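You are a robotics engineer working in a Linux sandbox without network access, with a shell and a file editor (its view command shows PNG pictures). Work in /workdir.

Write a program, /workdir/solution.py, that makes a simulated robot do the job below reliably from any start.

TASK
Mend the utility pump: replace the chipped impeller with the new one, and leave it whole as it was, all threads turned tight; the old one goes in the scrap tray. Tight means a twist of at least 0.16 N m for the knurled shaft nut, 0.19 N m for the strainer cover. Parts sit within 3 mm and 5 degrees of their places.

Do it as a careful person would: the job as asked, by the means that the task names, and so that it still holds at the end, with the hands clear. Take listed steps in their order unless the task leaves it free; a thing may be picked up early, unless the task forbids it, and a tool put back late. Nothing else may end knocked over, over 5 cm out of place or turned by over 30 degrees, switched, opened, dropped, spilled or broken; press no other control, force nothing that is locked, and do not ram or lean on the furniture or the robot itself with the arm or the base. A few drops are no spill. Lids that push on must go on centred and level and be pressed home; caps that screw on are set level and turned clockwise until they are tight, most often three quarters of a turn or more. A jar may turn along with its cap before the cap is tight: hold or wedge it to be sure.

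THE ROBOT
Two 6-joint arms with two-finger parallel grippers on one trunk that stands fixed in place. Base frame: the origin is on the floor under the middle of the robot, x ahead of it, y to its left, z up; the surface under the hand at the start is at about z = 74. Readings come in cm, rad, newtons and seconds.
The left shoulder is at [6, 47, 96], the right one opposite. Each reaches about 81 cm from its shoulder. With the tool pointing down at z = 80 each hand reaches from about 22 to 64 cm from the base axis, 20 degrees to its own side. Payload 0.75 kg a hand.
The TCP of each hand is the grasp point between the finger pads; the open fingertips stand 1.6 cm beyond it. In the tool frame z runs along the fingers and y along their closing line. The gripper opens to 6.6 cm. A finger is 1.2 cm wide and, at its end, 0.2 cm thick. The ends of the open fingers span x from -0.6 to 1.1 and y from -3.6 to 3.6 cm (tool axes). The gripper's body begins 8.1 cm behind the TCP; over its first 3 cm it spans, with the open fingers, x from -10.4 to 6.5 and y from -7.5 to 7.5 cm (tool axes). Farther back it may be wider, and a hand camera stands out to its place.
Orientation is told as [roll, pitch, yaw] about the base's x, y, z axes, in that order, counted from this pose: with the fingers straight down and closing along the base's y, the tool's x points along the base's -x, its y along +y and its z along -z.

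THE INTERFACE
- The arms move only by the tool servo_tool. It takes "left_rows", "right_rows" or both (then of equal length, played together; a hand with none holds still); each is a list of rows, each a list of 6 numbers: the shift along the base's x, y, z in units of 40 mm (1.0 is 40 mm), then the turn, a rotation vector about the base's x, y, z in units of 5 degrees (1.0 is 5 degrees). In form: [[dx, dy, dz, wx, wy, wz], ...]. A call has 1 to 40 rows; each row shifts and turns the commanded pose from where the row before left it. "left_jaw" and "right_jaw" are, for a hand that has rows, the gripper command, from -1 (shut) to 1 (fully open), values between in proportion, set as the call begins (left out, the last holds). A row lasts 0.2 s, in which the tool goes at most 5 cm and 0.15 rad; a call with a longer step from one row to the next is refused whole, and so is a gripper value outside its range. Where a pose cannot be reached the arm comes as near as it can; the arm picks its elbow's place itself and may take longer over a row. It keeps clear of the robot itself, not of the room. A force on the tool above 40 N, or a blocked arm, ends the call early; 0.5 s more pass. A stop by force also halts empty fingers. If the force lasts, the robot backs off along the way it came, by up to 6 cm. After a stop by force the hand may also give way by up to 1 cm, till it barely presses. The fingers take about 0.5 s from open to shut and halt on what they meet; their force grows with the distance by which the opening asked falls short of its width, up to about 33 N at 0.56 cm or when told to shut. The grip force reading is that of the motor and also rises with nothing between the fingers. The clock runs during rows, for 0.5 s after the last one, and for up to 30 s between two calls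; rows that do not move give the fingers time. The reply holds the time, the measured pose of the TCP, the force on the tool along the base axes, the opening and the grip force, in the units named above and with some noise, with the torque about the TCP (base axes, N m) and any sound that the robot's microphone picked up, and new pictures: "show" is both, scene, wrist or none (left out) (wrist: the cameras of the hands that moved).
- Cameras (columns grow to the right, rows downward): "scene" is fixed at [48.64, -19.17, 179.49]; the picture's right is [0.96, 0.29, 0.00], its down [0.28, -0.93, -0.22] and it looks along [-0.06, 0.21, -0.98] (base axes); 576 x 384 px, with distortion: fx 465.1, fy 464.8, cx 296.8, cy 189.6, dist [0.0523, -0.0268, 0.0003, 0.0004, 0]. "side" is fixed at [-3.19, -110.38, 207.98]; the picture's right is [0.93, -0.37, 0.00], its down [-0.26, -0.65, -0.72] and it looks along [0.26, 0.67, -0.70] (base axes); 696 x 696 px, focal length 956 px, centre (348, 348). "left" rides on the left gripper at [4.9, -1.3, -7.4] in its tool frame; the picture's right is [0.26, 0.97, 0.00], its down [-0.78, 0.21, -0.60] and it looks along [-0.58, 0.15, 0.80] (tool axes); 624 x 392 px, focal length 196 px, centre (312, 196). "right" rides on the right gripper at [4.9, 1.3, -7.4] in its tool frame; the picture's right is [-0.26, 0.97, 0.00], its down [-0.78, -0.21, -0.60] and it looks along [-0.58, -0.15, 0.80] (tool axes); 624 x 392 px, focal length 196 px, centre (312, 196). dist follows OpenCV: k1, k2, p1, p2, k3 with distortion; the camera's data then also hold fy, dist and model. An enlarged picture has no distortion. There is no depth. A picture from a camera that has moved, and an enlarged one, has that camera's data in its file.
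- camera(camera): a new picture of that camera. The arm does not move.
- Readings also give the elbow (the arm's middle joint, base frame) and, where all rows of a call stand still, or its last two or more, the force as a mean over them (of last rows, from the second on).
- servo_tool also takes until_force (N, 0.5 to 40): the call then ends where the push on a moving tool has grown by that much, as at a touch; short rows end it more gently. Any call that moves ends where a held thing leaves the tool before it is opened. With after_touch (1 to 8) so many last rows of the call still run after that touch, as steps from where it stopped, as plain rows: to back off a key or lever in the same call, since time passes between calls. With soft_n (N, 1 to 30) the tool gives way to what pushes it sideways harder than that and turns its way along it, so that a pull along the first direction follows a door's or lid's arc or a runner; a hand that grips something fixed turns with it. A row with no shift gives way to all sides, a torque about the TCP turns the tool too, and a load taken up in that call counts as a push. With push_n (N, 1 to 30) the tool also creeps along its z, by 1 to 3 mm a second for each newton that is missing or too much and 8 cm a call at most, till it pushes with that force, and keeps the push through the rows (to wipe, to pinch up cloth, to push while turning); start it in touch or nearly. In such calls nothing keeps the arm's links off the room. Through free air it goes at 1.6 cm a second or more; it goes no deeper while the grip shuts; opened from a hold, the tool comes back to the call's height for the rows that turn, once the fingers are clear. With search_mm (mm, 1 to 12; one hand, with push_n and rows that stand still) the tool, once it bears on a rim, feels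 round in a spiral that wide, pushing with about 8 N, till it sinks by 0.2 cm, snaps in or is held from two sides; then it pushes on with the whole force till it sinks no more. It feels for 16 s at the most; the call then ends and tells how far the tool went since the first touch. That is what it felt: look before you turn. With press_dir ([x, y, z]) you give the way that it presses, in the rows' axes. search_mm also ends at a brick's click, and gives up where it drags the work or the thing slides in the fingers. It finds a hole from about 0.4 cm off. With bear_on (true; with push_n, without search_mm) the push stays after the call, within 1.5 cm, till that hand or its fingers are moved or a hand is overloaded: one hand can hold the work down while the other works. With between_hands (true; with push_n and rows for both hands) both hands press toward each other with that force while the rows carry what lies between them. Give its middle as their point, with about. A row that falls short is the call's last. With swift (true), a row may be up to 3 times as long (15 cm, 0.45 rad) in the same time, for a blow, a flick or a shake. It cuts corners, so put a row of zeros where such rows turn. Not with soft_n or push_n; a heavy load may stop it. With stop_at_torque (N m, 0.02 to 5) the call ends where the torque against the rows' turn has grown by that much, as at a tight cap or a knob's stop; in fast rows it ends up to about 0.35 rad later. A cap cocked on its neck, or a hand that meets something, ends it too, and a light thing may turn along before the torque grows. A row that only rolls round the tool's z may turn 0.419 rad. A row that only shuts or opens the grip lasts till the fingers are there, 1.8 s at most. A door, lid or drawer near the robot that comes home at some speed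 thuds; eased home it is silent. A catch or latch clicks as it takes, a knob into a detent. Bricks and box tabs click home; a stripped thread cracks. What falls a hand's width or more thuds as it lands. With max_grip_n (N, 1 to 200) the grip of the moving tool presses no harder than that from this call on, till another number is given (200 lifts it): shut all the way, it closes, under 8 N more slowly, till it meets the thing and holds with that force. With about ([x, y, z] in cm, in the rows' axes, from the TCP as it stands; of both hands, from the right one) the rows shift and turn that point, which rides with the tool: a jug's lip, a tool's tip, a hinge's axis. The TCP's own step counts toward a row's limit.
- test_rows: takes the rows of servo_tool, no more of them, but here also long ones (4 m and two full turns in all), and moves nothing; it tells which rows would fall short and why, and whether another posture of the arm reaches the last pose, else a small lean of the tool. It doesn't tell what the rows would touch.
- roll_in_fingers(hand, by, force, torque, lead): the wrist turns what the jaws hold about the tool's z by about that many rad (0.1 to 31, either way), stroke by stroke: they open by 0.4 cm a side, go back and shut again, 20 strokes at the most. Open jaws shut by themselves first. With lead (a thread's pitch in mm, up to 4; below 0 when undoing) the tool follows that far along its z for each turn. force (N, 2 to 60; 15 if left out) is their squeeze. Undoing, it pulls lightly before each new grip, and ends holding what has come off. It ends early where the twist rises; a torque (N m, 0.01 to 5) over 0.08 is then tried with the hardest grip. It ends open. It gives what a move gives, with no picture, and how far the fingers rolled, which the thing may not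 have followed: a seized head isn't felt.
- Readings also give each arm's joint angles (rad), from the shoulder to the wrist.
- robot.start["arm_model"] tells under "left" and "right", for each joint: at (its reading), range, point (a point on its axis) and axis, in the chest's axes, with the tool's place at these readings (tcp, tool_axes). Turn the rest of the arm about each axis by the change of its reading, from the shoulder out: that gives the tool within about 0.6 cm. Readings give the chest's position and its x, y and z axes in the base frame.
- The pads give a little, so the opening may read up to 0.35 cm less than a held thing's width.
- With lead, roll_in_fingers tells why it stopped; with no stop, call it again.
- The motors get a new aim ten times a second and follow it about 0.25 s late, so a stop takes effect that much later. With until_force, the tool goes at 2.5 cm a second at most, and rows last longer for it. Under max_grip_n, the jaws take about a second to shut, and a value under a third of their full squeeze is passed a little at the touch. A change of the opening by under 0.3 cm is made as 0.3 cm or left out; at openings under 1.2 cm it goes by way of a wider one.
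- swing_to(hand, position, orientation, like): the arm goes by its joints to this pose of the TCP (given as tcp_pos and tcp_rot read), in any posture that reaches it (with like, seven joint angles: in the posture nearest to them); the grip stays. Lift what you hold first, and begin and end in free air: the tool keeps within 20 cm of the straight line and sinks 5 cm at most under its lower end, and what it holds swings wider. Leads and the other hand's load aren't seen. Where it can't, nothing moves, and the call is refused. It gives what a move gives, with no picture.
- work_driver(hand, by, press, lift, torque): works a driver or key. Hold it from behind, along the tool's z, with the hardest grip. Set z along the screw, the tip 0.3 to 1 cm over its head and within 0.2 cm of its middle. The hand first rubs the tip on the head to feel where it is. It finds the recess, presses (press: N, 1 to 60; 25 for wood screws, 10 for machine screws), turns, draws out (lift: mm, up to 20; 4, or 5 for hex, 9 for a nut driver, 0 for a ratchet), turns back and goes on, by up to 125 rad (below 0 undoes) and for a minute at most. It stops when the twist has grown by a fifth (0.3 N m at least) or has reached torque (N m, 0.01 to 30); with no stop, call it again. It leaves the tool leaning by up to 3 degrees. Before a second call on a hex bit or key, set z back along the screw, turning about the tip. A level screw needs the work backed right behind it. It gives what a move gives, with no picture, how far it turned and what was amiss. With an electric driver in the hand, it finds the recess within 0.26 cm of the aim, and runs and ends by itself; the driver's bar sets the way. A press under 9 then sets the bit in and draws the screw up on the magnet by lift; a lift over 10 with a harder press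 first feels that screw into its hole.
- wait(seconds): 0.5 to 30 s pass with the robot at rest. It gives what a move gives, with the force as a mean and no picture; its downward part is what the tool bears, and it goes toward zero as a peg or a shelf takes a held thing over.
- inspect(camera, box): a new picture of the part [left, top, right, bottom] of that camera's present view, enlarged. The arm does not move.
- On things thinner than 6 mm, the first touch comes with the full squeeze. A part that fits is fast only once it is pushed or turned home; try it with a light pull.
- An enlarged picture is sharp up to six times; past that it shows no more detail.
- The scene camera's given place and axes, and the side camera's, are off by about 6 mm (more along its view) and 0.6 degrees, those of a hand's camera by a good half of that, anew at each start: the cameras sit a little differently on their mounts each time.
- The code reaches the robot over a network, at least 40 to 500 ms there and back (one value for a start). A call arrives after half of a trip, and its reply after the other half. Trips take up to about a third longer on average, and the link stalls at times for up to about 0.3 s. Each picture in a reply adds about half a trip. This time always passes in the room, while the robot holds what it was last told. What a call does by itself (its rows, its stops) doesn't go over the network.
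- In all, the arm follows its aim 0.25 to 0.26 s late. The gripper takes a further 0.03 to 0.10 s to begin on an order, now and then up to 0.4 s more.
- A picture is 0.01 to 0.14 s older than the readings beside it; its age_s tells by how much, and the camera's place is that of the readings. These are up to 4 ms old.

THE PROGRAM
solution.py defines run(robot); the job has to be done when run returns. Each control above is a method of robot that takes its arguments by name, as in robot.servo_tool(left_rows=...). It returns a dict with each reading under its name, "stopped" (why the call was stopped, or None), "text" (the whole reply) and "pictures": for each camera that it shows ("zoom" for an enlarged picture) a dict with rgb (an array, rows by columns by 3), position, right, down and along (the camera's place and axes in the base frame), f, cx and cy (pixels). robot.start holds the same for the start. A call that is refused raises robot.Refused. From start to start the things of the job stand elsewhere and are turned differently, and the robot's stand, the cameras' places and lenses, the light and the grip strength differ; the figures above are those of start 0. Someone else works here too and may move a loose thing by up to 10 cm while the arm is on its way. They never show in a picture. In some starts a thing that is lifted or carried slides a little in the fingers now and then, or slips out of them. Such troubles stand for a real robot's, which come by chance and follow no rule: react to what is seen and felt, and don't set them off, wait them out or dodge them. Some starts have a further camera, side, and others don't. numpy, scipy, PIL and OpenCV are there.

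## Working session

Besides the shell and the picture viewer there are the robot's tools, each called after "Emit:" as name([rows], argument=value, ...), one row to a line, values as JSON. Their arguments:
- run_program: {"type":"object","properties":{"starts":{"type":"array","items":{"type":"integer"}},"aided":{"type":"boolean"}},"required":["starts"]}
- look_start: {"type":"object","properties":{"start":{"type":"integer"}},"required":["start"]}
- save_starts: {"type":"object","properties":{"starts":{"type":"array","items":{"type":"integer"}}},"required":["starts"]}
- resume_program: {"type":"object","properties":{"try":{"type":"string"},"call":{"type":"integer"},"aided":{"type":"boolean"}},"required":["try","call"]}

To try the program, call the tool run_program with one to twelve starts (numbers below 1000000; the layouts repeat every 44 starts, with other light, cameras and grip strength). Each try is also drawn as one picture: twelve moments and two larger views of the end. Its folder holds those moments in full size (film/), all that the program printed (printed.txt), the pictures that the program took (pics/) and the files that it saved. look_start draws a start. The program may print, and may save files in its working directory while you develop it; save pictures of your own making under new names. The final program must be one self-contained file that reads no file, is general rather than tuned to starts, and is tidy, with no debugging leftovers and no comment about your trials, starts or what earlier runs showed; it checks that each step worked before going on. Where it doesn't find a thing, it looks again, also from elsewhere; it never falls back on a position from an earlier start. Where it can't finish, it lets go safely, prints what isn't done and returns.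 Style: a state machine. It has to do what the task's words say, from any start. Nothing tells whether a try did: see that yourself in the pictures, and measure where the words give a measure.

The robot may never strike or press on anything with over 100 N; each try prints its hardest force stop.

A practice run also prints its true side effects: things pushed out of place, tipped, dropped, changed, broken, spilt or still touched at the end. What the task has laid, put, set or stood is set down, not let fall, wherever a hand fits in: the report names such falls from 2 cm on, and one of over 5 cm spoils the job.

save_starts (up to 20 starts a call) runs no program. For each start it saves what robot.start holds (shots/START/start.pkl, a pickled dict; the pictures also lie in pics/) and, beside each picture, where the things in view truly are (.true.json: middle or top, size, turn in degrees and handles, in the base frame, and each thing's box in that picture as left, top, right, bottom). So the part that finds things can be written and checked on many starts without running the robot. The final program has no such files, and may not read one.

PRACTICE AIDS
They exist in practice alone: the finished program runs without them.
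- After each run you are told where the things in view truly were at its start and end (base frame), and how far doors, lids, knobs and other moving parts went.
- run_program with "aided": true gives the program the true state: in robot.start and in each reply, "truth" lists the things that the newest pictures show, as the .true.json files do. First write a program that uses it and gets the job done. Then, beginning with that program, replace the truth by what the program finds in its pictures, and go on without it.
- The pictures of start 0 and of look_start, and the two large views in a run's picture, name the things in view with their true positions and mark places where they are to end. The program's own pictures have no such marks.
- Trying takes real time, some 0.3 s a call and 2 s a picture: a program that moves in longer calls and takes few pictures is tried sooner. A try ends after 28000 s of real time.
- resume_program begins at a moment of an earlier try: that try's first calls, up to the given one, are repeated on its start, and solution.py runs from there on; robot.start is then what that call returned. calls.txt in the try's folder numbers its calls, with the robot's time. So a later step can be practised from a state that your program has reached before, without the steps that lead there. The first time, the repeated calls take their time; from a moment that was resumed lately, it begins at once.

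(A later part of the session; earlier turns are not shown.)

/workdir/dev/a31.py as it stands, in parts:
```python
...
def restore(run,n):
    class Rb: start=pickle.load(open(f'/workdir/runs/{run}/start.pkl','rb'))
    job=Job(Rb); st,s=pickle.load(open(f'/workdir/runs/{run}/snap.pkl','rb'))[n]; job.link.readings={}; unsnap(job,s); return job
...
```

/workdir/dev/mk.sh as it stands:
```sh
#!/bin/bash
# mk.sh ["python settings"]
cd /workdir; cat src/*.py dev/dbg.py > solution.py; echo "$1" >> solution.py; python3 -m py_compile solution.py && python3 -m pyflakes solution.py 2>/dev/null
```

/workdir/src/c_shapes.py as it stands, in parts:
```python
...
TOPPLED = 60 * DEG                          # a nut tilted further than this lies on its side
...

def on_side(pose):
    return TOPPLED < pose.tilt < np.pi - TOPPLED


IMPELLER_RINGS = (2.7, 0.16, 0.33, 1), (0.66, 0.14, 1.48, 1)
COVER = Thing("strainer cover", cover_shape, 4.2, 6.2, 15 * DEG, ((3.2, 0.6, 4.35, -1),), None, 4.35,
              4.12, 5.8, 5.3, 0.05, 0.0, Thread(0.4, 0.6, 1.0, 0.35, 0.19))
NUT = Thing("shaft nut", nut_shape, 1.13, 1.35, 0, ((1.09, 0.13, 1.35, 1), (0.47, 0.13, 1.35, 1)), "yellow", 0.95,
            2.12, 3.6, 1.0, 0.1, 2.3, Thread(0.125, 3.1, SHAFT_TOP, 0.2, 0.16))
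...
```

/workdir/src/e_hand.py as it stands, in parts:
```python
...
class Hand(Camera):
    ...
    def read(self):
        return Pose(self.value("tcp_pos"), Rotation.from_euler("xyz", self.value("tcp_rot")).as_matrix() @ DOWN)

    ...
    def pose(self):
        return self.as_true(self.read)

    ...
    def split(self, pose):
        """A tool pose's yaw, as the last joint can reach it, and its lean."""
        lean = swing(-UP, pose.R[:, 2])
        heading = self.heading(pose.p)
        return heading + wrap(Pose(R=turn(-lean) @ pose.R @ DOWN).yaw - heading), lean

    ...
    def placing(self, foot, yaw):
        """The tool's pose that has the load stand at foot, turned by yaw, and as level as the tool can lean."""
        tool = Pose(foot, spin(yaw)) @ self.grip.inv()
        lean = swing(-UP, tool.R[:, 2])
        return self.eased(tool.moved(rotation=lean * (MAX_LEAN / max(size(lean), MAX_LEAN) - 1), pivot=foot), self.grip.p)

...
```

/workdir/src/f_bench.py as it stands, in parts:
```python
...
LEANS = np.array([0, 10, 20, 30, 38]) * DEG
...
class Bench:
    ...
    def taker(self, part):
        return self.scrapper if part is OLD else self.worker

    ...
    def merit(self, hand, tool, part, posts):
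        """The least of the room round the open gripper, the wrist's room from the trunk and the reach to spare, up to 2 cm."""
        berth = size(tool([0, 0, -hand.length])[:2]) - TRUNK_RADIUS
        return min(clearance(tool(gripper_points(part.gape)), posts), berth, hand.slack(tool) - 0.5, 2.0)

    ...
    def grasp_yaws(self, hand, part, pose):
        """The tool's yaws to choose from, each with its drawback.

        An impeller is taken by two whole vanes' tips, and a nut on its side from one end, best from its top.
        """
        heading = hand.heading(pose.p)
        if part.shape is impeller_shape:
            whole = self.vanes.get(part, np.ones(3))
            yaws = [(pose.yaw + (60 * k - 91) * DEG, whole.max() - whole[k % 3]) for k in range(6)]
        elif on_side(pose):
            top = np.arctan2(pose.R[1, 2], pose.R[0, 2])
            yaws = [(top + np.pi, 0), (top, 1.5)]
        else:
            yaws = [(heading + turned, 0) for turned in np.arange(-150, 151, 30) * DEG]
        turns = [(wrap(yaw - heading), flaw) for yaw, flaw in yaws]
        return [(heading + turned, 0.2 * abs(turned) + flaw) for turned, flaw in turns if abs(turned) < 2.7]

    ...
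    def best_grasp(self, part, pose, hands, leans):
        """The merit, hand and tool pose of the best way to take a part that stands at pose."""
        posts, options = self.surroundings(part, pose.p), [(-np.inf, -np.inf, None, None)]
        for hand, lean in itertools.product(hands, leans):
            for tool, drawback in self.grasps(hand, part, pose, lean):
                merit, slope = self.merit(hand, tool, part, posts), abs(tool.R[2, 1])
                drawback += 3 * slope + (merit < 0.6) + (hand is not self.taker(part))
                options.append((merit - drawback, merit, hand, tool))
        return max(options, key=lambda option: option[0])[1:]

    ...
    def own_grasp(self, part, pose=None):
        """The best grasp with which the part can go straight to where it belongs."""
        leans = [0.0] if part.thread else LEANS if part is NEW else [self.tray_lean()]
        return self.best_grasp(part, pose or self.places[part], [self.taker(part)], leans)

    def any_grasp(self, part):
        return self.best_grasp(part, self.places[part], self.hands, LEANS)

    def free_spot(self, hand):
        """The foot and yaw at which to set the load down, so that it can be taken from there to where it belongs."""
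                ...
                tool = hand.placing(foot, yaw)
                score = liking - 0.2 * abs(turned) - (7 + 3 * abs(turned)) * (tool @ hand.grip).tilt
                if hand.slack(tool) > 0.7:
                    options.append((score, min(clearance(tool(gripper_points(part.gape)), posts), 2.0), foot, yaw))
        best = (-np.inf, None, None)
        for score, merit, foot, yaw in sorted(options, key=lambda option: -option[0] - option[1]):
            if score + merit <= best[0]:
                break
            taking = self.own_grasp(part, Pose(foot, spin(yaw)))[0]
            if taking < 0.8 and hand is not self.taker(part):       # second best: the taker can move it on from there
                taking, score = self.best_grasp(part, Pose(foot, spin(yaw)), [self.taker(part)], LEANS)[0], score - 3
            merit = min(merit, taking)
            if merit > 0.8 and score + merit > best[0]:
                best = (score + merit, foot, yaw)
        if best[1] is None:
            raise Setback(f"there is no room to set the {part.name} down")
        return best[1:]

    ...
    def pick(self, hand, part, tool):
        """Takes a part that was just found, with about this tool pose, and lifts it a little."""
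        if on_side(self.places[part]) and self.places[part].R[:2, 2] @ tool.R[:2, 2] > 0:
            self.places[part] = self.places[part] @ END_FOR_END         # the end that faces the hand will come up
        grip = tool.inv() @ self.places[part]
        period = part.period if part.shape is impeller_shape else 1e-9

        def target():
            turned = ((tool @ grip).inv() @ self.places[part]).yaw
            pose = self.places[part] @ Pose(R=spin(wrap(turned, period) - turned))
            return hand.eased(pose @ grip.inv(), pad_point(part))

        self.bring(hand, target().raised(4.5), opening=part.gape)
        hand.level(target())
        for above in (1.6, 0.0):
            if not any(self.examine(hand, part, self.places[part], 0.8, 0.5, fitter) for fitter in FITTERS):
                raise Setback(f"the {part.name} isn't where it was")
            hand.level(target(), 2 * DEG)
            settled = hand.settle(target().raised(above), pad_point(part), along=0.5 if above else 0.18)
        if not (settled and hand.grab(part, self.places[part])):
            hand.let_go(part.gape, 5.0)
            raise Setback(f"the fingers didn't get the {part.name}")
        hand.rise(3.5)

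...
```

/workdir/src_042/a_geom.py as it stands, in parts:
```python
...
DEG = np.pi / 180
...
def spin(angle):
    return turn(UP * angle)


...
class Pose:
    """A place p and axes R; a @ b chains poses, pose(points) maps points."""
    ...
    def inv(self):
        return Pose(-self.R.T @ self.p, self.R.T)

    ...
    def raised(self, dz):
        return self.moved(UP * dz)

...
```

```bash
cd /workdir && cat src/e_hand.py
```

```text
# ---------------------------------------------------------------- cameras and hands

PAD_DEPTH = 1.0         # how far beyond the TCP the pads take a part
STROKE = 5.48           # the wrist's turn between two grips
ROWS = 40               # in one call
ROOMY = 2.0             # reach to spare on the way from place to place
MAX_LEAN = 41 * DEG     # beyond it the gripper's body comes down on the bench
DEAD_BAND = np.array([0.4, 0.4, 0.7])       # how far from its command a free hand may come to rest


class Setback(Exception):
    """A step didn't work."""


class Dropped(Setback):
    def __init__(self, part, place):
        super().__init__(f"the {part.name} has left the fingers")
        self.part, self.place = part, place


def tool_pose(p, yaw, lean=(0, 0, 0)):
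    """The pose of a tool that points down, is turned by yaw and then leant by a rotation vector."""
    return Pose(p, turn(np.array(lean, float)) @ spin(yaw) @ DOWN)


def pad_point(part):
    return np.array([part.ahead, 0.04, PAD_DEPTH])


def grasp_pose(part, foot, yaw, lean=0.0):
    """The tool's pose round a part that stands at foot; it leans back about the fingers' closing line."""
    R = spin(yaw) @ turn([0, -lean, 0]) @ DOWN
    return Pose(foot + UP * (part.pinch + 0.4 * np.sin(lean)) - R @ pad_point(part), R)


def gripper_points(opening):
    """Points on the outside of the fingers, the body and the camera, in the tool's frame."""
    fingers = [(0.3 + x * (0.55 + 0.25 * d), opening / 2 + 0.25 + 0.46 * d, FINGER_TIP - d)
               for d in (0, 1, 2.5, 4, 6) for x in (-1, 0, 1)]
    body = [(x, y, -8.1) for x, y in ((2.3, 7.5), (-2.3, 7.5), (0, 7.5), (-3, 4), (-7, 2.9), (-10.4, 2.9), (-10.4, 0))]
    half = np.array(fingers + body + [(6.5, 0, -6.2), (6.2, 2.8, -6.2), (3.5, 3.5, -6.2)])
    return np.r_[half, half * [1, -1, 1]]


def clearance(points, posts):
    """How far points stay from upright posts, given as rows of x, y, radius and top."""
    across = np.linalg.norm(points[..., None, :2] - posts[:, :2], axis=-1) - posts[:, 2]
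    return np.maximum(across, points[..., None, 2] - posts[:, 3]).min(axis=(-1, -2))


class Link:
    """The robot, with its newest readings."""

    def __init__(self, robot):
        self.robot, self.start, self.readings = robot, robot.start, dict(robot.start)

    def call(self, control, **arguments):
        reply = getattr(self.robot, control)(**arguments)
        self.readings.update(reply)
        return reply


class Camera:
    def __init__(self, link, name):
        self.link, self.name = link, name

    def placed(self, picture):
        return View(picture)

    def zoom(self, box):
        return self.link.call("inspect", camera=self.name, box=[int(round(b)) for b in box])["pictures"]["zoom"]

    def view(self, points=None):
        """A new picture; given points, it is enlarged as far as it holds them."""
        if points is not None:
            whole = self.placed(self.link.start["pictures"][self.name])
            frame, u = np.array([whole.width, whole.height]), np.clip(whole.pixels(points), 0, [whole.width, whole.height])
            reach = frame * max((np.ptp(u, axis=0) / frame).max() / 2, 1 / 12)
            if reach[0] < 0.45 * frame[0]:
                middle = np.clip((u.min(0) + u.max(0)) / 2, reach, frame - reach)
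                return self.placed(self.zoom([*(middle - reach), *(middle + reach)]))
        return self.placed(self.link.call("camera", camera=self.name)["pictures"][self.name])


class Hand(Camera):
    """One arm. Poses are true ones: the readings are corrected by what the hand's camera sees of the board."""

    def __init__(self, link, side):
        super().__init__(link, side)
        model = link.start["arm_model"][side]
        chest = Pose(link.start["chest position"], np.array(link.start["chest axes"]).T)
        self.shoulder, elbow, wrist = chest(np.array(model["point"])[[1, 3, 5]])
        self.upper_arm, self.forearm = size(elbow - self.shoulder), size(wrist - elbow)
        self.droop = np.arccos(unit(elbow - self.shoulder)[2]) + model["range"][1][1] - model["at"][1] - 0.03
        self.length = size(chest(model["tcp"]) - wrist)
        self.home = tool_pose(self.shoulder + [24, 0, 8], 0)
        self.mount, self.calibrated = nominal_mount(side), False
        self.offset, self.twist, self.lost = np.zeros(3), np.eye(3), True
        self.aim, self.adrift = self.read, False        # the commanded pose; a pushing call shifts it unseen
        self.load, self.grip = None, None               # the part in the fingers and its pose in the tool's frame

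    def value(self, name):
        return self.link.readings[f"{self.name}_{name}"]

    @property
    def read(self):
        return Pose(self.value("tcp_pos"), Rotation.from_euler("xyz", self.value("tcp_rot")).as_matrix() @ DOWN)

    @property
    def pose(self):
        return self.as_true(self.read)

    @property
    def opening(self):
        return self.value("gripper_width")

    def as_true(self, pose):
        return Pose(pose.p + self.offset, self.twist @ pose.R)

    def as_read(self, pose):
        return Pose(pose.p - self.offset, self.twist.T @ pose.R)

    # ---- seeing

    def placed(self, picture):
        view = View(picture, self.pose @ self.mount)
        for hull in finger_hulls(self.opening):
            view.hide(self.pose(hull))
        return view

    def calibrate(self):
        width, height = self.link.start["pictures"][self.name]["rgb"].shape[1::-1]
        mount = find_mount(self.zoom([0.34 * width, 0.27 * height, 0.66 * width, 0.59 * height]), self.name, self.opening)
        self.mount, self.calibrated = mount or self.mount, mount is not None

    def locate(self, board):
        """Corrects the hand's pose by the board's outline, if enough of it is in sight."""
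        view = self.view()
        if self.load:
            view.hide(self.load.hull(self.pose @ self.grip, 0.2))
        fit = fit_board(view, board, self.pose.p, self.lost)
        if np.sum(fit.agree >= 8) < (3 if self.lost else 2) or fit.count < (60 if self.lost else 35):
            return False
        true = board @ fit.pose.inv() @ self.pose
        self.offset, self.twist, self.lost = true.p - self.read.p, true.R @ self.read.R.T, False
        return True

    def lookout(self, point, R, distance):
        """The tool pose with these axes from which a point is seen well clear of the fingers."""
        return self.eased(Pose(point - R @ self.mount(distance * np.array([0, -0.47, 0.88])), R), spare=ROOMY)

    # ---- reach

    def heading(self, p):
        """The yaw that the tool has at p with its last joint in the middle."""
        return float(np.arctan2(*(p - self.shoulder)[1::-1]))

    def split(self, pose):
        """A tool pose's yaw, as the last joint can reach it, and its lean."""
        lean = swing(-UP, pose.R[:, 2])
        heading = self.heading(pose.p)
        return heading + wrap(Pose(R=turn(-lean) @ pose.R @ DOWN).yaw - heading), lean

    def slack(self, pose):
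        """How many cm of reach the arm has to spare at this pose; the upper arm can droop only so far."""
        read = self.as_read(pose)
        wrist = read.p - self.length * read.R[:, 2] - self.shoulder
        out, up = size(wrist[:2]), wrist[2]
        pitch = min(np.arctan2(out, up), self.droop)
        return self.forearm - np.hypot(out - self.upper_arm * np.sin(pitch), up - self.upper_arm * np.cos(pitch))

    def eased(self, pose, point=(0, 0, 0), spare=1.1):
        """The pose, leant about a point of the tool toward the shoulder as far as the arm needs to reach it.

        An arm that has once been stretched fully can't be relied on to bend again, hence the reach to spare.
        """
        axis = np.cross(UP, unit((self.shoulder - pose.p) * [1, 1, 0]))
        for _ in range(8):
            short = spare - self.slack(pose)
            if short < 0.02:
                break
            pose = pose.moved(rotation=axis * min(short / self.length, 0.1), pivot=pose(point))
        return pose

    def eased_aim(self, aim, spare):
        return self.as_read(self.eased(self.as_true(aim), spare=spare))

    def placing(self, foot, yaw):
        """The tool's pose that has the load stand at foot, turned by yaw, and as level as the tool can lean."""
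        tool = Pose(foot, spin(yaw)) @ self.grip.inv()
        lean = swing(-UP, tool.R[:, 2])
        return self.eased(tool.moved(rotation=lean * (MAX_LEAN / max(size(lean), MAX_LEAN) - 1), pivot=foot), self.grip.p)

    def load_yaw(self, yaw):
        """The yaw of the level load when the tool has this one."""
        R = self.grip.R.T
        return yaw - Pose(R=turn(-swing(-UP, R[:, 2])) @ R @ DOWN).yaw

    def outline(self):
        points = gripper_points(self.opening)
        return np.r_[points, self.load.hull(self.grip)] if self.load else points

    # ---- moving

    def follow(self, aims, rest=0, opening=None, **options):
        """Runs through commanded poses, one a row; gives why the robot stopped early, if it did."""
        path = [self.aim, *(self.eased_aim(aim, 0.8) for aim in aims)]
        path += path[-1:] * rest
        rows = [[*((b.p - a.p) / 4), *(rotvec(b.R @ a.R.T) / (5 * DEG))] for a, b in zip(path, path[1:])]
        if opening is not None:
            options[f"{self.name}_jaw"] = float(np.clip(opening / 3.3 - 1, -1, 1))
        for first in range(0, len(rows), ROWS):
            z, last = self.read.p[2], min(first + ROWS, len(rows))
            reply = self.link.call("servo_tool", **{f"{self.name}_rows": rows[first:last]}, **options)
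            self.aim, stopped = path[last], reply["stopped"]
            if "push_n" in options:
                self.aim, self.adrift = self.aim.raised(self.read.p[2] - z), True
            cut = re.search(r"(?:stopped in|out of reach.*?) row (\d+)", reply["text"])
            if stopped or cut:
                k = min(first + int(cut[1]), last) if cut else last
                self.aim = self.read if "measured" in (stopped or "") else self.reached(path[k - 1], path[k])
                self.aim = self.aim if stopped else Pose(self.read.p, self.aim.R)
                return stopped
        return None

    def reached(self, a, b):
        """The pose on a row's line that lies nearest to the measured one."""
        row = np.r_[b.p - a.p, 20 * rotvec(b.R @ a.R.T)]
        got = np.r_[self.read.p - a.p, 20 * rotvec(self.read.R @ a.R.T)]
        row *= got @ row / max(row @ row, 1e-9)
        return a.moved(row[:3], row[3:] / 20)

    def way(self, a, b, step):
        """Poses from a to b, at most step cm apart, that keep the last joint within its range."""
        (yaw0, lean0), (yaw1, lean1) = self.split(a), self.split(b)
        n = int(max(size(b.p - a.p) / step, (abs(yaw1 - yaw0) + size(lean1 - lean0)) / 0.13)) + 1
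        return [tool_pose(a.p + s * (b.p - a.p), yaw0 + s * (yaw1 - yaw0), lean0 + s * (lean1 - lean0))
                for s in np.arange(1, n + 1) / n]

    def go(self, target, step=3.0, **options):
        """Moves through free air, where the measured pose tells about where the command lies."""
        if self.adrift:
            self.aim, self.adrift = Pose(self.read.p, self.aim.R), False
        stopped = self.follow(self.way(self.aim, self.as_read(target), step), 1, **options)
        self.aim = Pose(self.read.p + np.clip(self.aim.p - self.read.p, -DEAD_BAND, DEAD_BAND), self.aim.R)
        return stopped

    def nudge(self, shift=(0, 0, 0), rotation=(0, 0, 0), step=0.4, spare=0.0):
        return self.follow(self.way(self.aim, self.eased_aim(self.aim.moved(shift, rotation), spare), step), 1)

    def rise(self, height, step=1.0):
        """Goes straight up, however far below the hand its command lay."""
        goal = self.pose.p + UP * height
        for _ in range(4):
            shift = goal - self.pose.p
            if shift[2] > 0.6:
                self.nudge([*(0.5 * shift[:2]), shift[2] + 0.4], step=step, spare=ROOMY)
                self.check_load()

    def level(self, target, angle=0.9 * DEG):
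        """Leads the soft wrist into the target's orientation."""
        for _ in range(5):
            rotation = rotvec(target.R @ self.pose.R.T)
            if size(rotation) > angle:
                self.nudge(rotation=0.8 * rotation)

    def settle(self, target, point, across=0.1, along=0.18):
        """Leads a point of the tool to its target by adding what the soft arm falls short to the command.

        The joints stick and slip, so the tolerance widens from step to step, up to twice the given one.
        """
        lag, moved = self.aim.p - self.read.p, 1.0
        for k in range(20):
            shift, strain = target(point) - self.pose(point), self.aim.p - self.read.p - lag
            strained = size(strain[:2]) > 1.2 or abs(strain[2]) > 2.2
            widening = 2 if strained else np.clip(0.5 + k / 6, 1, 2)
            if size(shift[:2]) < widening * across and abs(shift[2]) < widening * along:
                return True
            if strained:
                break
            dz = 0.0
            if abs(shift[2]) > 0.7 * along and (size(shift[:2]) < 0.3 or shift[2] < -2.2 or shift[2] > 0):
                dz = np.clip(0.7 * shift[2] + 0.12 * np.sign(shift[2]) * (moved < 0.02), -1.2, 1.2)
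            z = self.pose.p[2]
            self.nudge([*(0.8 * shift[:2]), dz])
            moved = abs(self.pose.p[2] - z) if dz else 1.0
        return False

    def lower(self, foot, first=0.0, until=-1.0):
        """Steers the load down toward foot until it rests or is only until cm above it; gives its height there.

        first is how much higher it may meet something. The joints follow truly only while they keep moving
        one way, so the hand never pauses to correct sideways.
        """
        idle, friction = 0.0, [3.5]
        for _ in range(40):
            shift, z = foot - self.pose(self.grip.p), self.pose.p[2]
            if -shift[2] < until:
                break
            dz = np.clip(0.4 * (-shift[2] - first), 0.3, 1.2)
            self.nudge([*(0.7 * shift[:2] * (idle < 0.1)), -dz])
            self.check_load()
            sunk, force = z - self.pose.p[2], self.value("ft_force")[2]
            idle, friction = (0.0, friction + [force]) if sunk > 0.6 * dz else (idle + dz - sunk, friction)
            if idle > 0.1 and force > np.median(friction) + 5.5 or idle > 2.4:
                self.nudge(UP * 0.3 * idle)
                break
        return self.pose(self.grip.p)[2] - foot[2]

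    def roll(self, angle, rise=0.0, step=0.25, rest=1, **options):
        """Turns the last joint, counter-clockwise from above, and rises by so many cm meanwhile."""
        n, axis = int(abs(angle) / step) + 1, -self.aim.R[:, 2]
        aims = [self.aim.moved(UP * rise * s, axis * angle * s) for s in np.arange(1, n + 1) / n]
        try:
            return self.follow(aims, rest, **options)
        except self.link.robot.Refused:
            if step < 0.15:
                raise
            return self.roll(angle, rise, 0.14, rest, **options)

    def roll_to(self, yaw, **options):
        return self.roll(yaw - self.split(self.pose)[0], **options)

    def wiggle(self, force):
        """Turns the load to and fro while pulling it up with this force, or pressing it down with a negative one."""
        pivot = self.aim(self.grip.p)
        aims = [self.aim.moved(rotation=UP * 4.5 * DEG * np.sin(k * np.pi / 4), pivot=pivot) for k in range(1, 17)]
        self.follow(aims, 1, push_n=abs(force), press_dir=[0, 0, np.sign(force)])
        self.check_load()

    def comes_away(self):
        """Whether the load follows a light pull."""
        z = self.pose.p[2]
        for rest in (3, 7):
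            self.follow([self.eased_aim(self.aim, 1.4)], rest, push_n=3, press_dir=[0, 0, 1])
            if self.pose.p[2] - z > 0.45:
                return True
        return False

    def twist_step(self):
        """Turns a little clockwise and gives the torque against it."""
        self.roll(-2.2 * DEG, rest=2)
        return self.value("moment")[2]

    # ---- holding

    def grab(self, part, pose):
        """Shuts the fingers on a part that stands at pose, and tells whether they have it."""
        grip = self.pose.inv() @ pose
        self.follow([], 3, opening=0)
        if abs(self.opening - part.width) > 0.2:
            self.follow([], 3, opening=part.gape)
            return False
        self.load, self.grip = part, grip.moved([0, pad_point(part)[1] - grip([0, 0, part.pinch])[1], 0])
        return True

    def let_go(self, gape, rise=2.0):
        self.load = None
        if self.adrift:
            self.aim, self.adrift = Pose(self.read.p, self.aim.R), False
        top = self.aim.raised(rise + max(self.read.p[2] - self.aim.p[2], 0))
        self.follow([self.aim] * 3 + self.way(self.aim, top, 1.0), 1, opening=gape)

    def check_load(self, wait=False):
        """Raises Dropped if the fingers, given time, shut on nothing; a load that has only slid is still held."""
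        if self.load and (wait or self.opening < self.load.width - 0.7):
            self.follow([], 3)
            if self.opening < 0.6:
                part, self.load = self.load, None
                raise Dropped(part, self.pose(self.grip.p))
```

```bash
cd /workdir && cat src/b_view.py dev/dbg.py; ls; ls runs 2>/dev/null | tail
```

```text
# ---------------------------------------------------------------- pictures and edge fitting

def level_grid(centre, half, step):
    s = np.arange(-half, half + step / 2, step)
    return np.stack(np.broadcast_arrays(s[:, None], s[None, :], 0.0), -1) + centre


class View:
    """A picture, its lens and the pose of its camera (x right, y down, z along)."""

    def __init__(self, picture, pose=None):
        self.rgb = np.asarray(picture["rgb"], np.float32)
        self.height, self.width = self.rgb.shape[:2]
        self.f = np.array([picture["f"], picture.get("fy", picture["f"])])
        self.centre = np.array([picture["cx"], picture["cy"]])
        self.dist = picture.get("dist")
        axes = np.array([picture["right"], picture["down"], picture["along"]]).T
        self.pose = pose or Pose(picture["position"], turn(rotvec(axes)))
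        self.clear = np.zeros((self.height, self.width), np.uint8)
        self.clear[3:-3, 3:-3] = 1
        self.cache = {}

    def distort(self, xy):
        if self.dist is None:
            return xy
        k1, k2, p1, p2, k3 = self.dist
        x, y = xy[..., 0], xy[..., 1]
        r2 = np.minimum(x * x + y * y, 2.0)
        k = 1 + r2 * (k1 + r2 * (k2 + r2 * k3))
        return np.stack([x * k + 2 * p1 * x * y + p2 * (r2 + 2 * x * x),
                         y * k + 2 * p2 * x * y + p1 * (r2 + 2 * y * y)], -1)

    def pixels(self, points):
        q = (np.asarray(points) - self.pose.p) @ self.pose.R
        return self.distort(q[..., :2] / np.maximum(q[..., 2:], 0.05)) * self.f + self.centre

    def on_plane(self, point, z):
        """Where the line of sight through a point meets the level plane at height z."""
        ray = point - self.pose.p
        return self.pose.p + ray * (z - self.pose.p[2]) / ray[2]

    def hide(self, points):
        """Marks what lies behind the hull of these points as out of sight."""
        hull = cv2.convexHull(np.clip(self.pixels(points), -2e4, 2e4).astype(np.int32))
        cv2.fillConvexPoly(self.clear, hull, 0)

    def shows(self, u):
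        column, row = np.moveaxis(np.clip(u, 0, [self.width - 1, self.height - 1]).astype(int), -1, 0)
        return self.clear[row, column] > 0

    def scale(self, point):
        """Pixels to a cm at this point."""
        return self.f[0] / max((point - self.pose.p) @ self.pose.R[:, 2], 1.0)

    def channel(self, name, blur=0.7):
        if (name, blur) not in self.cache:
            rgb = cv2.GaussianBlur(self.rgb, (0, 0), blur)
            r, g, b = np.moveaxis(rgb, 2, 0)
            total = r + g + b
            self.cache[name, blur] = {
                "light": lambda: total / 3,
                "shade": lambda: np.log(total / 3 + 20),
                "colour": lambda: np.log(rgb + 25),
                "warm": lambda: (r - b) / (total + 90),
                "yellow": lambda: ((r + g) / 2 - b) / ((r + g) / 2 + 20),
                "red": lambda: (r - np.maximum(g, b)) / (r + 30),
            }[name]()
        return self.cache[name, blur]

    def sample(self, name, u, blur=0.7):
        channel = self.channel(name, blur)
        at = np.clip(u - 0.5, -1, 1e4).astype(np.float32).reshape(-1, u.shape[-2], 2)
        values = [cv2.remap(channel, rows, None, cv2.INTER_LINEAR, borderMode=cv2.BORDER_REPLICATE)
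                  for rows in np.array_split(at, len(at) // 30000 + 1)]
        return np.concatenate(values).reshape(u.shape[:-1] + channel.shape[2:])

    def top_down(self, name, centre, half, step):
        """The channel on a level square round centre: its values, and which of them are in view."""
        u = self.pixels(level_grid(centre, half, step))
        blur = max(0.5, round(0.4 * step * self.scale(centre), 1))
        return self.sample(name, u, blur), self.shows(u)


class Edges:
    """Points on a thing's edges, in its own frame. Seen from above, the thing lies left of the tangents.

    sign is +1 where the channel is higher on the thing than beside it, -1 where lower, 0 for any change of colour.
    least is the smallest step in the channel that counts; lit leaves out edges that border on something dark.
    """

    def __init__(self, points, tangents, channel="colour", sign=0, least=0.05, lit=False):
        self.points, self.tangents = points, tangents
        self.channel, self.sign, self.least, self.lit = channel, sign, least, lit

    def contrast(self, step):
        return step * self.sign if self.sign else np.linalg.norm(step, axis=-1)


def line(a, b, n):
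    a, b = np.array(a, float), np.array(b, float)
    return a + (b - a) * ((np.arange(n) + 0.5) / n)[:, None], np.tile(unit(b - a), (n, 1))


def arc(radius, z, n, middle=0.0, half=np.pi, centre=(0, 0)):
    a = middle + half * (2 * (np.arange(n) + 0.5) / n - 1)
    outward = np.c_[np.cos(a), np.sin(a), np.zeros(n)]
    return radius * outward + [*centre, z], np.cross(UP, outward)


def joined(parts):
    return tuple(np.concatenate(column) for column in zip(*parts))


def all_round(n, *parts):
    """Edges repeated n times round the z axis."""
    points, tangents = joined(parts)
    return joined([(points @ Q.T, tangents @ Q.T) for Q in turn(np.outer(np.arange(n) * 2 * np.pi / n, UP))])


def project_edges(view, points, tangents):
    """Edge points in the picture, with the picture's outward normals."""
    u = view.pixels(points)
    t = view.pixels(points + 0.01 * tangents) - u
    return u, np.stack([-t[..., 1], t[..., 0]], -1) / (np.linalg.norm(t, axis=-1, keepdims=True) + 1e-9)


def well_lit(view, *places):
    dark = 0.27 * np.percentile(view.channel("light")[::4, ::4], 85)
    return np.min([view.sample("light", u) for u in places], axis=0) > dark


def match_edges(view, edges, pose, reach, grain=1.0):
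    """Searches across each edge point for the step in the picture: which were found, where, and the normals."""
    u, n = project_edges(view, pose(edges.points), edges.tangents @ pose.R.T)
    s = grain * np.arange(-reach - 1.5, reach + 1.51, 0.5)
    side = grain * np.c_[-n[:, 1], n[:, 0]]
    profile = sum(view.sample(edges.channel, u[:, None] + s[:, None] * n[:, None] + o * side[:, None], 0.7 * grain)
                  for o in (-1, 0, 1)) / 3
    step, s = edges.contrast(profile[:, :-4] - profile[:, 4:]), s[2:-2]
    k = (step * (1 - 0.4 * (s / s[-1]) ** 2)).argmax(1)
    rows = np.arange(len(u))
    for _ in range(2):
        k = np.clip(k, 1, len(s) - 2)
        k = k - 1 + np.stack([step[rows, k + i] for i in (-1, 0, 1)]).argmax(0)
    found = (k > 0) & (k < len(s) - 1)
    k = np.clip(k, 1, len(s) - 2)
    a, b, c = (step[rows, k + i] for i in (-1, 0, 1))
    at = u + n * (s[k] + grain * np.clip(0.25 * (a - c) / (a - 2 * b + c - 1e-9), -0.5, 0.5))[:, None]
    found &= (b > edges.least) & view.shows(at)
    if edges.lit:
        found &= well_lit(view, at + 3 * n, at - 3 * n)
    return found, at, n


def best_poses(view, shape, guess, shifts, turns, gap, pivot=None, keep=1):
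    """Of all these shifts and turns of a guess, those that best lay the thing's edges on steps gap pixels wide."""
    turned = [guess.moved(rotation=w, pivot=pivot) for w in turns]
    shifts = np.array(shifts, float)[:, None, None]
    score = 0.0
    for edges in shape(guess.inv()(view.pose.p)):
        points = shifts + np.array([T(edges.points) for T in turned])
        u, n = project_edges(view, points, np.array([edges.tangents @ T.R.T for T in turned]))
        inner, outer = u - gap * n, u + gap * n
        step = edges.contrast(view.sample(edges.channel, inner, gap / 2) - view.sample(edges.channel, outer, gap / 2))
        usable = view.shows(u) & (well_lit(view, inner, outer) if edges.lit else True)
        score = score + (np.tanh(step / (4 * edges.least)) * usable).sum(-1)
    best = np.unravel_index(np.argsort(-score, axis=None)[:keep], score.shape)
    return [turned[j].moved(shifts[i, 0, 0]) for i, j in zip(*best)]


def lattice(half, step, *axes):
    """All sums of multiples of step along the axes, up to half each way."""
    s = step * np.arange(-round(half / step), round(half / step) + 1)
    return np.array(list(itertools.product(s, repeat=len(axes)))) @ np.array(axes, float)


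class Fit:
    """A fitted pose, how many of each group's edge points agree with it or are in sight, and its standard errors."""

    def __init__(self, pose, agree, seen, errors):
        self.pose, self.agree, self.seen, self.errors = pose, np.array(agree), np.array(seen), errors
        self.count = int(self.agree.sum())
        self.share = self.count / max(self.seen.sum(), 1)


def fit_edges(view, shape, pose, sigma, reaches, prior=None, pivot=None, noise=0.5, grain=1.0):
    """Moves a rigid thing until its edges lie on those in the picture.

    shape(eye) gives the edges as seen from that point of the thing's frame. sigma holds how far the
    pose may differ from the prior in x, y, z (cm) and about x, y, z (rad), turning about pivot.
    reaches and noise count in units of grain pixels.
    """
    prior = prior or pose
    pivot = prior.p if pivot is None else pivot
    anchor = prior.inv()(pivot)
    stiffness = np.diag(1 / np.square(sigma))
    for reach in reaches:
        groups = shape(pose.inv()(view.pose.p))
        matches = [match_edges(view, edges, pose, reach, grain) for edges in groups]
        points, at, n = joined([(e.points[f], a[f], m[f]) for e, (f, a, m) in zip(groups, matches)])
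        width = grain * max(noise, reach / 4)
        for _ in range(5):
            P, centre = pose(points), pose(anchor)
            u = view.pixels(P)
            miss = ((at - u) * n).sum(1)
            slope = np.stack([((view.pixels(P + 0.01 * e) - u) * n).sum(1) / 0.01 for e in np.eye(3)], 1)
            A = np.c_[slope, np.cross(P - centre, slope)]
            weight = 1 / (1 + (miss / width) ** 2) ** 2 / (2 * width) ** 2
            off = np.r_[centre - pivot, rotvec(pose.R @ prior.R.T)]
            normal = A.T @ (A * weight[:, None]) + stiffness
            d = np.linalg.solve(normal, A.T @ (weight * miss) - stiffness @ off)
            pose = pose.moved(d[:3], d[3:], centre)
    places = [view.pixels(pose(edges.points)) for edges in groups]
    agree = [np.sum(f & (np.abs(((a - u) * m).sum(1)) < 2 * noise * grain)) for u, (f, a, m) in zip(places, matches)]
    return Fit(pose, agree, [view.shows(u).sum() for u in places], np.sqrt(np.diag(np.linalg.inv(normal))))


# ======== development only
import pickle, traceback, time, os
np.set_printoptions(precision=2, suppress=True, linewidth=220)
LOG=[]; TRUTH={}; SNAP={}; TRACE=[]
THINGS={t.name:t for t in (COVER,NUT,OLD,NEW,TRAY)}
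SHORT={'strainer cover':'cover','knurled':'nut','chipped':'old','new imp':'new','utility':'pump','scrap':'tray'}
def note(*a): TRACE.append(f"{len(LOG)+BASE[0]} t{NOW[0]:.0f} "+' '.join(str(x) for x in a))
BASE=[0]; NOW=[0]
_call=Link.call
def _logged(self,control,**a):
    r=_call(self,control,**a); NOW[0]=self.readings['t']
    for t in r.get('truth',[]): TRUTH[t['name']]=t
    LOG.append(dict(n=len(LOG)+1+BASE[0],name=control,k=a,r={k:v for k,v in self.readings.items() if k not in('pictures','arm_model')},stopped=r.get('stopped'),pics={c:{k:v for k,v in p.items() if k!='rgb'} for c,p in r.get('pictures',{}).items()}))
    if r.get('stopped'): note('  STOP',r['stopped'][:110])
    for l in r.get('text','').split('\n'):
        if 'sound' in l or 'microphone' in l or 'heard' in l: note('  SOUND',l[:140])
    return r
Link.call=_logged
_view=Camera.view
def _v(self,points=None):
    v=_view(self,points); LOG[-1].update(vpose=(v.pose.p,v.pose.R),side=self.name)
    if isinstance(self,Hand): LOG[-1].update(mount=(self.mount.p,self.mount.R),tool=(self.pose.p,self.pose.R),load=self.load and self.load.name)
    return v
Camera.view=_v
def truth_of(name):
    key={'shaft nut':'knurled'}.get(name,name)
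    for k,t in TRUTH.items():
        if key in k: return f"{t.get('centre') or t.get('top')} {t.get('foot_top_z')} y{t.get('yaw')} t{t.get('tilt')}"
    return ''
def fmt(x):
    if isinstance(x,Pose): return f"{x.p} y{x.yaw/DEG:.0f} t{x.tilt/DEG:.1f}"
    if isinstance(x,Fit): return f"{fmt(x.pose)} {x.agree} sh{x.share:.2f}"
    if isinstance(x,Thing): return x.name
    if isinstance(x,(float,np.floating)): return f"{x:.2f}"
    if isinstance(x,tuple): return '('+', '.join(fmt(y) for y in x)+')'
    if isinstance(x,Camera): return x.name
    return str(x)
def hs(h):
    yaw,lean=h.split(h.pose)
    return f"{h.name[0]} {h.pose.p} y{yaw/DEG:.0f} {(lean[:2]/DEG).round(1)} F{np.round(h.value('ft_force'))} Mz{h.value('moment')[2]} w{h.opening}"
def traced(name,extra):
    f=globals()[name]
    def g(*a,**k):
        r=f(*a,**k); note('   ',name,extra(a,r)); return r
    globals()[name]=g
def _ft(a,r):
    LOG[-1].setdefault('fits',[]).append((a[1].name,r.pose.p,r.pose.R,r.share,a[2].p,a[2].R)); return f"{a[1].name} {fmt(r)} | {truth_of(a[1].name)}"
def _fp(a,r):
    LOG[-1].setdefault('fits',[]).append(('pump',r.pose.p,r.pose.R,r.share,a[1].p,a[1].R)); return f"{fmt(r)} {r.errors[:3]}"
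traced('fit_thing',_ft); traced('fit_tilted',_ft); FITTERS=(fit_thing,fit_tilted); Bench.search.__defaults__=(fit_thing,); Bench.examine.__defaults__=(0.5,fit_thing); traced('fit_pump',_fp); traced('find_board',lambda a,r:fmt(r))
traced('fit_board',lambda a,r:f"{r.agree} d{r.pose.p-a[1].p} {(rotvec(r.pose.R@a[1].R.T)/DEG).round(1)} err{(r.errors[3:]/DEG).round(1)}")
traced('find_mount',lambda a,r:r and r.p)
def tracem(cls,name):
    f=getattr(cls,name)
    def g(self,*a,**k):
        n=len(LOG); r=f(self,*a,**k)
        h=self if isinstance(self,Hand) else None
        note('  ',name,f'[{len(LOG)-n}]',fmt(r)[:120] if r is not None else '',hs(h) if h else '',('| '+truth_of(h.load.name)) if h and h.load else ''); return r
    setattr(cls,name,g)
for _n in 'go settle lower roll wiggle comes_away grab let_go level'.split(): tracem(Hand,_n)
for _n in 'free_spot'.split(): tracem(Bench,_n)
for _n in '_offer _snug _wrist_friction _well_held'.split(): tracem(Job,_n)
class _P(pickle.Pickler):
    def persistent_id(self,o):
        if isinstance(o,Thing): return 'T'+o.name
        if isinstance(o,Link): return 'L'
        if isinstance(o,type) and o in (Pose,Hand,Camera,Job): return 'C'+o.__name__
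def snap(job):
    def enc(o):
        if isinstance(o,Thing): return ('T',o.name)
        if isinstance(o,Link): return ('L',)
        if isinstance(o,Pose): return ('P',o.p,o.R)
        if isinstance(o,Camera): return ('C',o.name)
        if isinstance(o,Counter): return ('N',dict(o))
        if isinstance(o,dict): return ('D',[(enc(k),enc(v)) for k,v in o.items()])
        if isinstance(o,set): return ('S',[enc(v) for v in o])
        if isinstance(o,list): return ('A',[enc(v) for v in o])
        return ('V',o)
    return dict(job=enc(job.__dict__),hands=[enc(h.__dict__) for h in job.hands],readings={k:v for k,v in job.link.readings.items() if k!='pictures'})
def unsnap(job,s):
    cams={c.name:c for c in job.hands+job.cameras}
    def dec(o):
        k=o[0]
        return THINGS[o[1]] if k=='T' else job.link if k=='L' else Pose(o[1],o[2]) if k=='P' else cams[o[1]] if k=='C' else Counter(o[1]) if k=='N' else {dec(a):dec(b) for a,b in o[1]} if k=='D' else {dec(v) for v in o[1]} if k=='S' else [dec(v) for v in o[1]] if k=='A' else o[1]
    job.__dict__.update(dec(s['job']))
    for h,d in zip(job.hands,s['hands']): h.__dict__.update(dec(d))
    job.link.readings={**s['readings'],**job.link.readings}
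VERBOSE=False; FORCE=[]; DROP={}; _LIFT={}
def _guard(f):
    def g(job,part):
        try: return f(job,part)
        except Setback as e: note('SETBACK',e); raise
        except Exception: note('FAULT',traceback.format_exc()); print('FAULT'); raise
    return g
for _n in {s[0].__name__ for s in STATES.values()}: setattr(Job,_n,_guard(getattr(Job,_n))); getattr(Job,_n).key=_n; _LIFT[_n]=getattr(Job,_n)
STATES={k:(_LIFT[s[0].__name__],*s[1:]) for k,s in STATES.items()}
_grab=Hand.grab; _follow=Hand.follow
def _g(self,part,pose):
    self.z0=self.read.p[2]; return _grab(self,part,pose)
def _f(self,*a,**k):
    r=_follow(self,*a,**k)
    if self.load and DROP.get(self.load.name) and 'push_n' not in k and self.read.p[2]>getattr(self,'z0',0)+(1.9 if self.load is NUT else 2.6):
        DROP[self.load.name]-=1; self.z0=1e3
        if DROP[self.load.name]==0:
            note('TEST DROP',self.load.name); _follow(self,[],1,opening=self.load.width+0.7); _follow(self,[],3,opening=0)
    return r
Hand.grab=_g; Hand.follow=_f
_step=step
def step(job,state):
    SNAP[len(LOG)+BASE[0]]=(state,snap(job)); note('STATE',state,f'real {time.time()-T0:.0f}')
    if VERBOSE or state=='withdraw': print(f"[{len(LOG)+BASE[0]} t{NOW[0]:.0f} r{time.time()-T0:.0f}] {state}")
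    if state==STOP_AT: return 'done'
    if state in FORCE: FORCE.remove(state); job.setbacks[state]=3
    try: return _step(job,state)
    finally: save()
def save():
    pickle.dump(LOG,open('log.pkl','wb')); pickle.dump(SNAP,open('snap.pkl','wb')); open('trace.txt','w').write('\n'.join(TRACE)+'\n')
_run=run; T0=time.time(); RESUME=None; STOP_AT=None
def run(robot):
    for t in robot.start.get('truth',[]): TRUTH[t['name']]=t
    try:
        if not RESUME: return _run(robot)
        d,n=RESUME; first=pickle.load(open(f'/workdir/runs/{d}/start.pkl','rb')); now=dict(robot.start); BASE[0]=n
        robot.start.update({**first,**now,'pictures':first['pictures']}); state,s=pickle.load(open(f'/workdir/runs/{d}/snap.pkl','rb'))[n]
        job=Job(robot); job.link.readings=now; unsnap(job,s); job.setbacks.clear()
        while state not in('done','give up'): state=step(job,state)
    except Exception: print(traceback.format_exc()[-1200:])
    finally:
        save(); pickle.dump(robot.start,open('start.pkl','wb'))
__pycache__
dev
m.png
m1.png
m2.png
ov.png
ov.py
pics
runs
shots
solution.py
src
src_032
src_042
src_old
start0
042_start105
042_start106
042_start145
042_start188
043_start104
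044_start104
045_start55
046_start55
047_start55
048_start55
```

```bash
cd /workdir && cat dev/a31.py; grep -n -E "STATE|SETBACK|free_spot|grab|let_go" runs/048_start55/trace.txt | cut -c1-200 | head -60
```

```text
exec(open('/workdir/dev/t.py').read())
src=open('/workdir/dev/dbg.py').read()
THINGS={t.name:t for t in (COVER,NUT,OLD,NEW,TRAY)}
exec(src[src.index('def snap(job)'):src.index('VERBOSE=False')])
def restore(run,n):
    class Rb: start=pickle.load(open(f'/workdir/runs/{run}/start.pkl','rb'))
    job=Job(Rb); st,s=pickle.load(open(f'/workdir/runs/{run}/snap.pkl','rb'))[n]; job.link.readings={}; unsnap(job,s); return job
if __name__=='__main__':
    j=restore('038_start47',175); p=j.places[NUT]; print(p.p,j.pump.p); posts=j.surroundings(NUT,p.p); print(posts)
    h=j.worker
    for lean in (20,30,35,40):
        best=max(((j.merit(h,grasp_pose(NUT,p.p,y,lean*DEG),NUT,posts),y) for y,_ in j.grasp_yaws(h,NUT,p)))
        t=grasp_pose(NUT,p.p,best[1],lean*DEG); pts=t(gripper_points(NUT.gape))
        print(lean,best,[round(float(clearance(pts,posts[k:k+1])),2) for k in range(len(posts))],pts[:,2].min(),np.sort(pts[:,2])[-24:][:6])
1:501 t0 STATE start nut real 415
21:524 t745 SETBACK the shaft nut hasn't caught its thread
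22:524 t745 STATE fetch nut real 487
25:525 t745 STATE start nut real 488
42:553 t784    free_spot [0] ([39.97 35.73 75.4 ], -0.84)  
50:569 t809    let_go [1]  l [39.59 35.76 80.93] y-19 [-1.3  0.8] F[-0. -1. -6.] Mz0.06 w3.65 
51:569 t809 SETBACK the shaft nut meets no thread: it is the wrong way up
52:569 t809 STATE fetch nut real 568
57:574 t812 SETBACK the shaft nut has to be taken anew
58:574 t812 STATE re-lay nut real 572
71:589 t830    grab [1] True l [39.49 35.75 78.19] y-19 [-13.4 -35.4] F[-6.  1.  4.] Mz0.05 w2.09 | [38.6, 37.0, 76.1] [75.4, 76.7] y-163.0 t179
72:590 t832    free_spot [0] ([39.88 27.73 75.4 ], -2.41)  
83:607 t857    let_go [1]  l [39.33 27.27 82.08] y-120 [ 35.7 -20.3] F[ 2. -3. -6.] Mz-0.04 w3.57 
84:607 t857 STATE fetch nut real 619
95:619 t865 SETBACK the shaft nut has to be taken anew
96:619 t865 STATE re-lay nut real 632
115:643 t893    grab [1] True l [39.69 27.89 77.95] y61 [ 33.6 -18.1] F[-2.  4.  4.] Mz0.02 w2.17 | [38.0, 29.0, 76.5] [74.9, 78.1] y151.0 t90
116:644 t894    free_spot [0] ([39.88 27.73 75.4 ], -3.07)  
124:661 t921    let_go [1]  l [39.44 26.85 80.66] y-122 [ 35.6 -20.5] F[ 3. -5. -6.] Mz-0.01 w3.57 
125:661 t921 STATE fetch nut real 689
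139:679 t946    grab [1] True l [39.91 27.81 77.33] y30 [ 0.3 -0.1] F[-2.  2.  4.] Mz-0.06 w2.17 | [38.4, 29.2, 76.0] [75.4, 76.6] y-65.0 t180
142:681 t947 STATE start nut real 712
160:707 t980    free_spot [0] ([39.97 35.73 75.4 ], -0.86)  
168:724 t1006    let_go [1]  l [39.43 35.84 80.89] y-19 [0.  0.7] F[-1. -0. -6.] Mz0.07 w3.6 
169:724 t1006 SETBACK the shaft nut meets no thread: it is the wrong way up
170:724 t1006 STATE fetch nut real 792
175:729 t1009 SETBACK the shaft nut has to be taken anew
176:729 t1009 STATE re-lay nut real 797
189:746 t1030    grab [1] True l [39.54 35.74 77.51] y-19 [-12.5 -36.2] F[-0.  2.  4.] Mz0.02 w2.09 | [38.6, 37.0, 76.1] [75.5, 76.7] y-125.0 t180
190:747 t1031    free_spot [0] ([39.88 27.73 75.4 ], -2.41)  
195:750 t1040 SETBACK the shaft nut has left the fingers
196:750 t1040 STATE re-lay nut real 825
214:774 t1069    grab [1] True l [41.49 29.57 77.69] y49 [ 29.1 -24.3] F[ 2. -2.  2.] Mz0.11 w2.17 | [40.0, 31.5, 76.5] [75.4, 77.6] y140.0 t90
215:775 t1071    free_spot [0] ([39.88 27.73 75.4 ], -3.01)  
223:792 t1097    let_go [1]  l [39.47 26.91 80.43] y-123 [ 35.3 -21.2] F[ 4. -4. -6.] Mz-0.07 w3.6 
224:792 t1097 STATE fetch nut real 890
248:822 t1140    grab [1] True l [40.14 27.54 77.22] y31 [-0.1  0.3] F[-3.  2.  2.] Mz0.13 w2.17 | [38.6, 28.8, 76.0] [75.4, 76.6] y-18.0 t180
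251:824 t1142 STATE start nut real 926
277:854 t1185    free_spot [0] ([39.99 35.73 75.4 ], -0.86)  
285:869 t1209    let_go [1]  l [39.41 35.89 81.56] y-17 [0.3 0.7] F[ 0.  0. -6.] Mz0.08 w3.6 
286:869 t1209 SETBACK the shaft nut meets no thread: it is the wrong way up
287:869 t1209 STATE fetch nut real 1014
300:882 t1228 SETBACK the shaft nut has to be taken anew
301:882 t1228 STATE re-lay nut real 1029
314:901 t1251    grab [1] True l [39.53 35.58 77.35] y-19 [-11.6 -35.4] F[-3.  1.  4.] Mz-0.03 w2.12 | [38.6, 37.0, 76.0] [75.4, 76.6] y-53.0 t179
315:902 t1253    free_spot [0] ([39.91 27.73 75.4 ], -2.22)  
328:929 t1288    let_go [1]  l [39.24 27.54 81.45] y-79 [ 18.9 -29.3] F[ 4. -4. -6.] Mz-0.02 w3.6 
329:929 t1288 STATE fetch nut real 1089
334:934 t1294 SETBACK the shaft nut has to be taken anew
335:934 t1294 STATE re-lay nut real 1095
348:953 t1317    grab [1] True l [40.16 29.14 77.36] y34 [ 20.6 -32. ] F[-4.  3.  2.] Mz0.1 w2.12 | [38.8, 31.3, 76.0] [75.4, 76.7] y-112.0 t179
349:954 t1319    free_spot [0] ([39.91 27.73 75.4 ], -1.48)  
359:980 t1354    let_go [1]  l [39.72 27.15 80.68] y-76 [ 34.8 -28.6] F[ 4. -6. -7.] Mz-0.04 w3.6 
360:980 t1354 STATE fetch nut real 1158
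369:990 t1362 SETBACK the shaft nut has to be taken anew
370:990 t1362 STATE re-lay nut real 1172
388:1012 t1391    grab [1] True l [40.51 27.93 77.71] y85 [29.8 -3.4] F[-3.  4.  4.] Mz-0.08 w2.17 | [38.5, 29.9, 76.5] [74.9, 78.1] y175.0 t90
389:1013 t1393    free_spot [0] ([39.91 27.73 75.4 ], -3.47)  
400:1042 t1435    let_go [1]  l [39.38 26.92 81.1 ] y-67 [ 39.  -23.1] F[ 4. -5. -6.] Mz-0.08 w3.57 
401:1042 t1435 STATE fetch nut real 1250
```

```bash
cd /workdir && cat > /tmp/e1.py <<'EOF'
import sys; sys.path.insert(0,'dev'); from ed import *
sub('s','''def on_side(pose):
    return TOPPLED < pose.tilt < np.pi - TOPPLED
''','''def on_side(pose):
    return TOPPLED < pose.tilt < np.pi - TOPPLED


def by_the_foot(tool, pose):
    """Whether a leaning tool takes a nut that lies on its side from the end that belongs below."""
    return on_side(pose) and tool.R[:2, 2] @ pose.R[:2, 2] > 0
''')
sub('b','''a nut on its side from one end, best from its top.''','''a nut on its side from one of its ends.''')
sub('b','''            top = np.arctan2(pose.R[1, 2], pose.R[0, 2])
            yaws = [(top + np.pi, 0), (top, 1.5)]
''','''            yaws = [(np.arctan2(pose.R[1, 2], pose.R[0, 2]) + turned, 0) for turned in (0, np.pi)]
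''')
sub('b','''                merit, slope = self.merit(hand, tool, part, posts), abs(tool.R[2, 1])
                drawback += 3 * slope + (merit < 0.6) + (hand is not self.taker(part))
''','''                merit = min(self.merit(hand, tool, part, posts), 0.0 if by_the_foot(tool, pose) else np.inf)
                drawback += 3 * abs(tool.R[2, 1]) + (merit < 0.6) + (hand is not self.taker(part))
''')
sub('b','''            taking = self.own_grasp(part, Pose(foot, spin(yaw)))[0]
            if taking < 0.8 and hand is not self.taker(part):       # second best: the taker can move it on from there
                taking, score = self.best_grasp(part, Pose(foot, spin(yaw)), [self.taker(part)], LEANS)[0], score - 3
''','''            rest = hand.placing(foot, yaw) @ hand.grip
            rest = rest.raised(part.radius) if on_side(rest) else Pose(foot, spin(yaw))
            taking = self.own_grasp(part, rest)[0]
            if taking < 0.8 and (hand is not self.taker(part) or on_side(rest)):    # second best: it can be moved on from there
                taking, score = self.best_grasp(part, rest, [self.taker(part)], LEANS)[0], score - 3
''')
sub('b','''        if on_side(self.places[part]) and self.places[part].R[:2, 2] @ tool.R[:2, 2] > 0:
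''','''        if by_the_foot(tool, self.places[part]):
''')
EOF
python3 /tmp/e1.py && sh dev/mk.sh "RESUME=('047_start55',501)" && cat > /tmp/t1.py <<'EOF'
__name__='x'; exec(open('/workdir/dev/a31.py').read())
import time
for n in (574,729,882):
    j=restore('048_start55',n); print(j.places[NUT].p,j.places[NUT].tilt/DEG, j.pump.p, {k.name:v.p for k,v in j.places.items()})
    m,h,tool=j.any_grasp(NUT); print(m,h.name,np.array(h.split(tool)[0])/DEG,h.split(tool)[1]/DEG)
    h.load,h.grip=NUT,tool.inv()@j.places[NUT]
    t=time.time(); foot,yaw=j.free_spot(h); t2=h.placing(foot,yaw); rest=(t2@h.grip).raised(1.13)
    print(' spot',foot,h.split(t2)[0]/DEG,h.split(t2)[1]/DEG,rest.tilt/DEG,time.time()-t)
    h.load=None; j.places[NUT]=rest
    m,h,tool=j.any_grasp(NUT); print(' ',m,h.name,np.array(h.split(tool)[0])/DEG,h.split(tool)[1]/DEG,by_the_foot(tool,rest))
    h.load,h.grip=NUT,tool.inv()@j.places[NUT]
    t=time.time(); foot,yaw=j.free_spot(h); t2=h.placing(foot,yaw); rest=(t2@h.grip)
    print(' spot',foot,h.split(t2)[0]/DEG,h.split(t2)[1]/DEG,rest.tilt/DEG,time.time()-t)
EOF
python3 /tmp/t1.py
```

```text
python3.13: can't open file '/tmp/t1.py': [Errno 2] No such file or directory
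```

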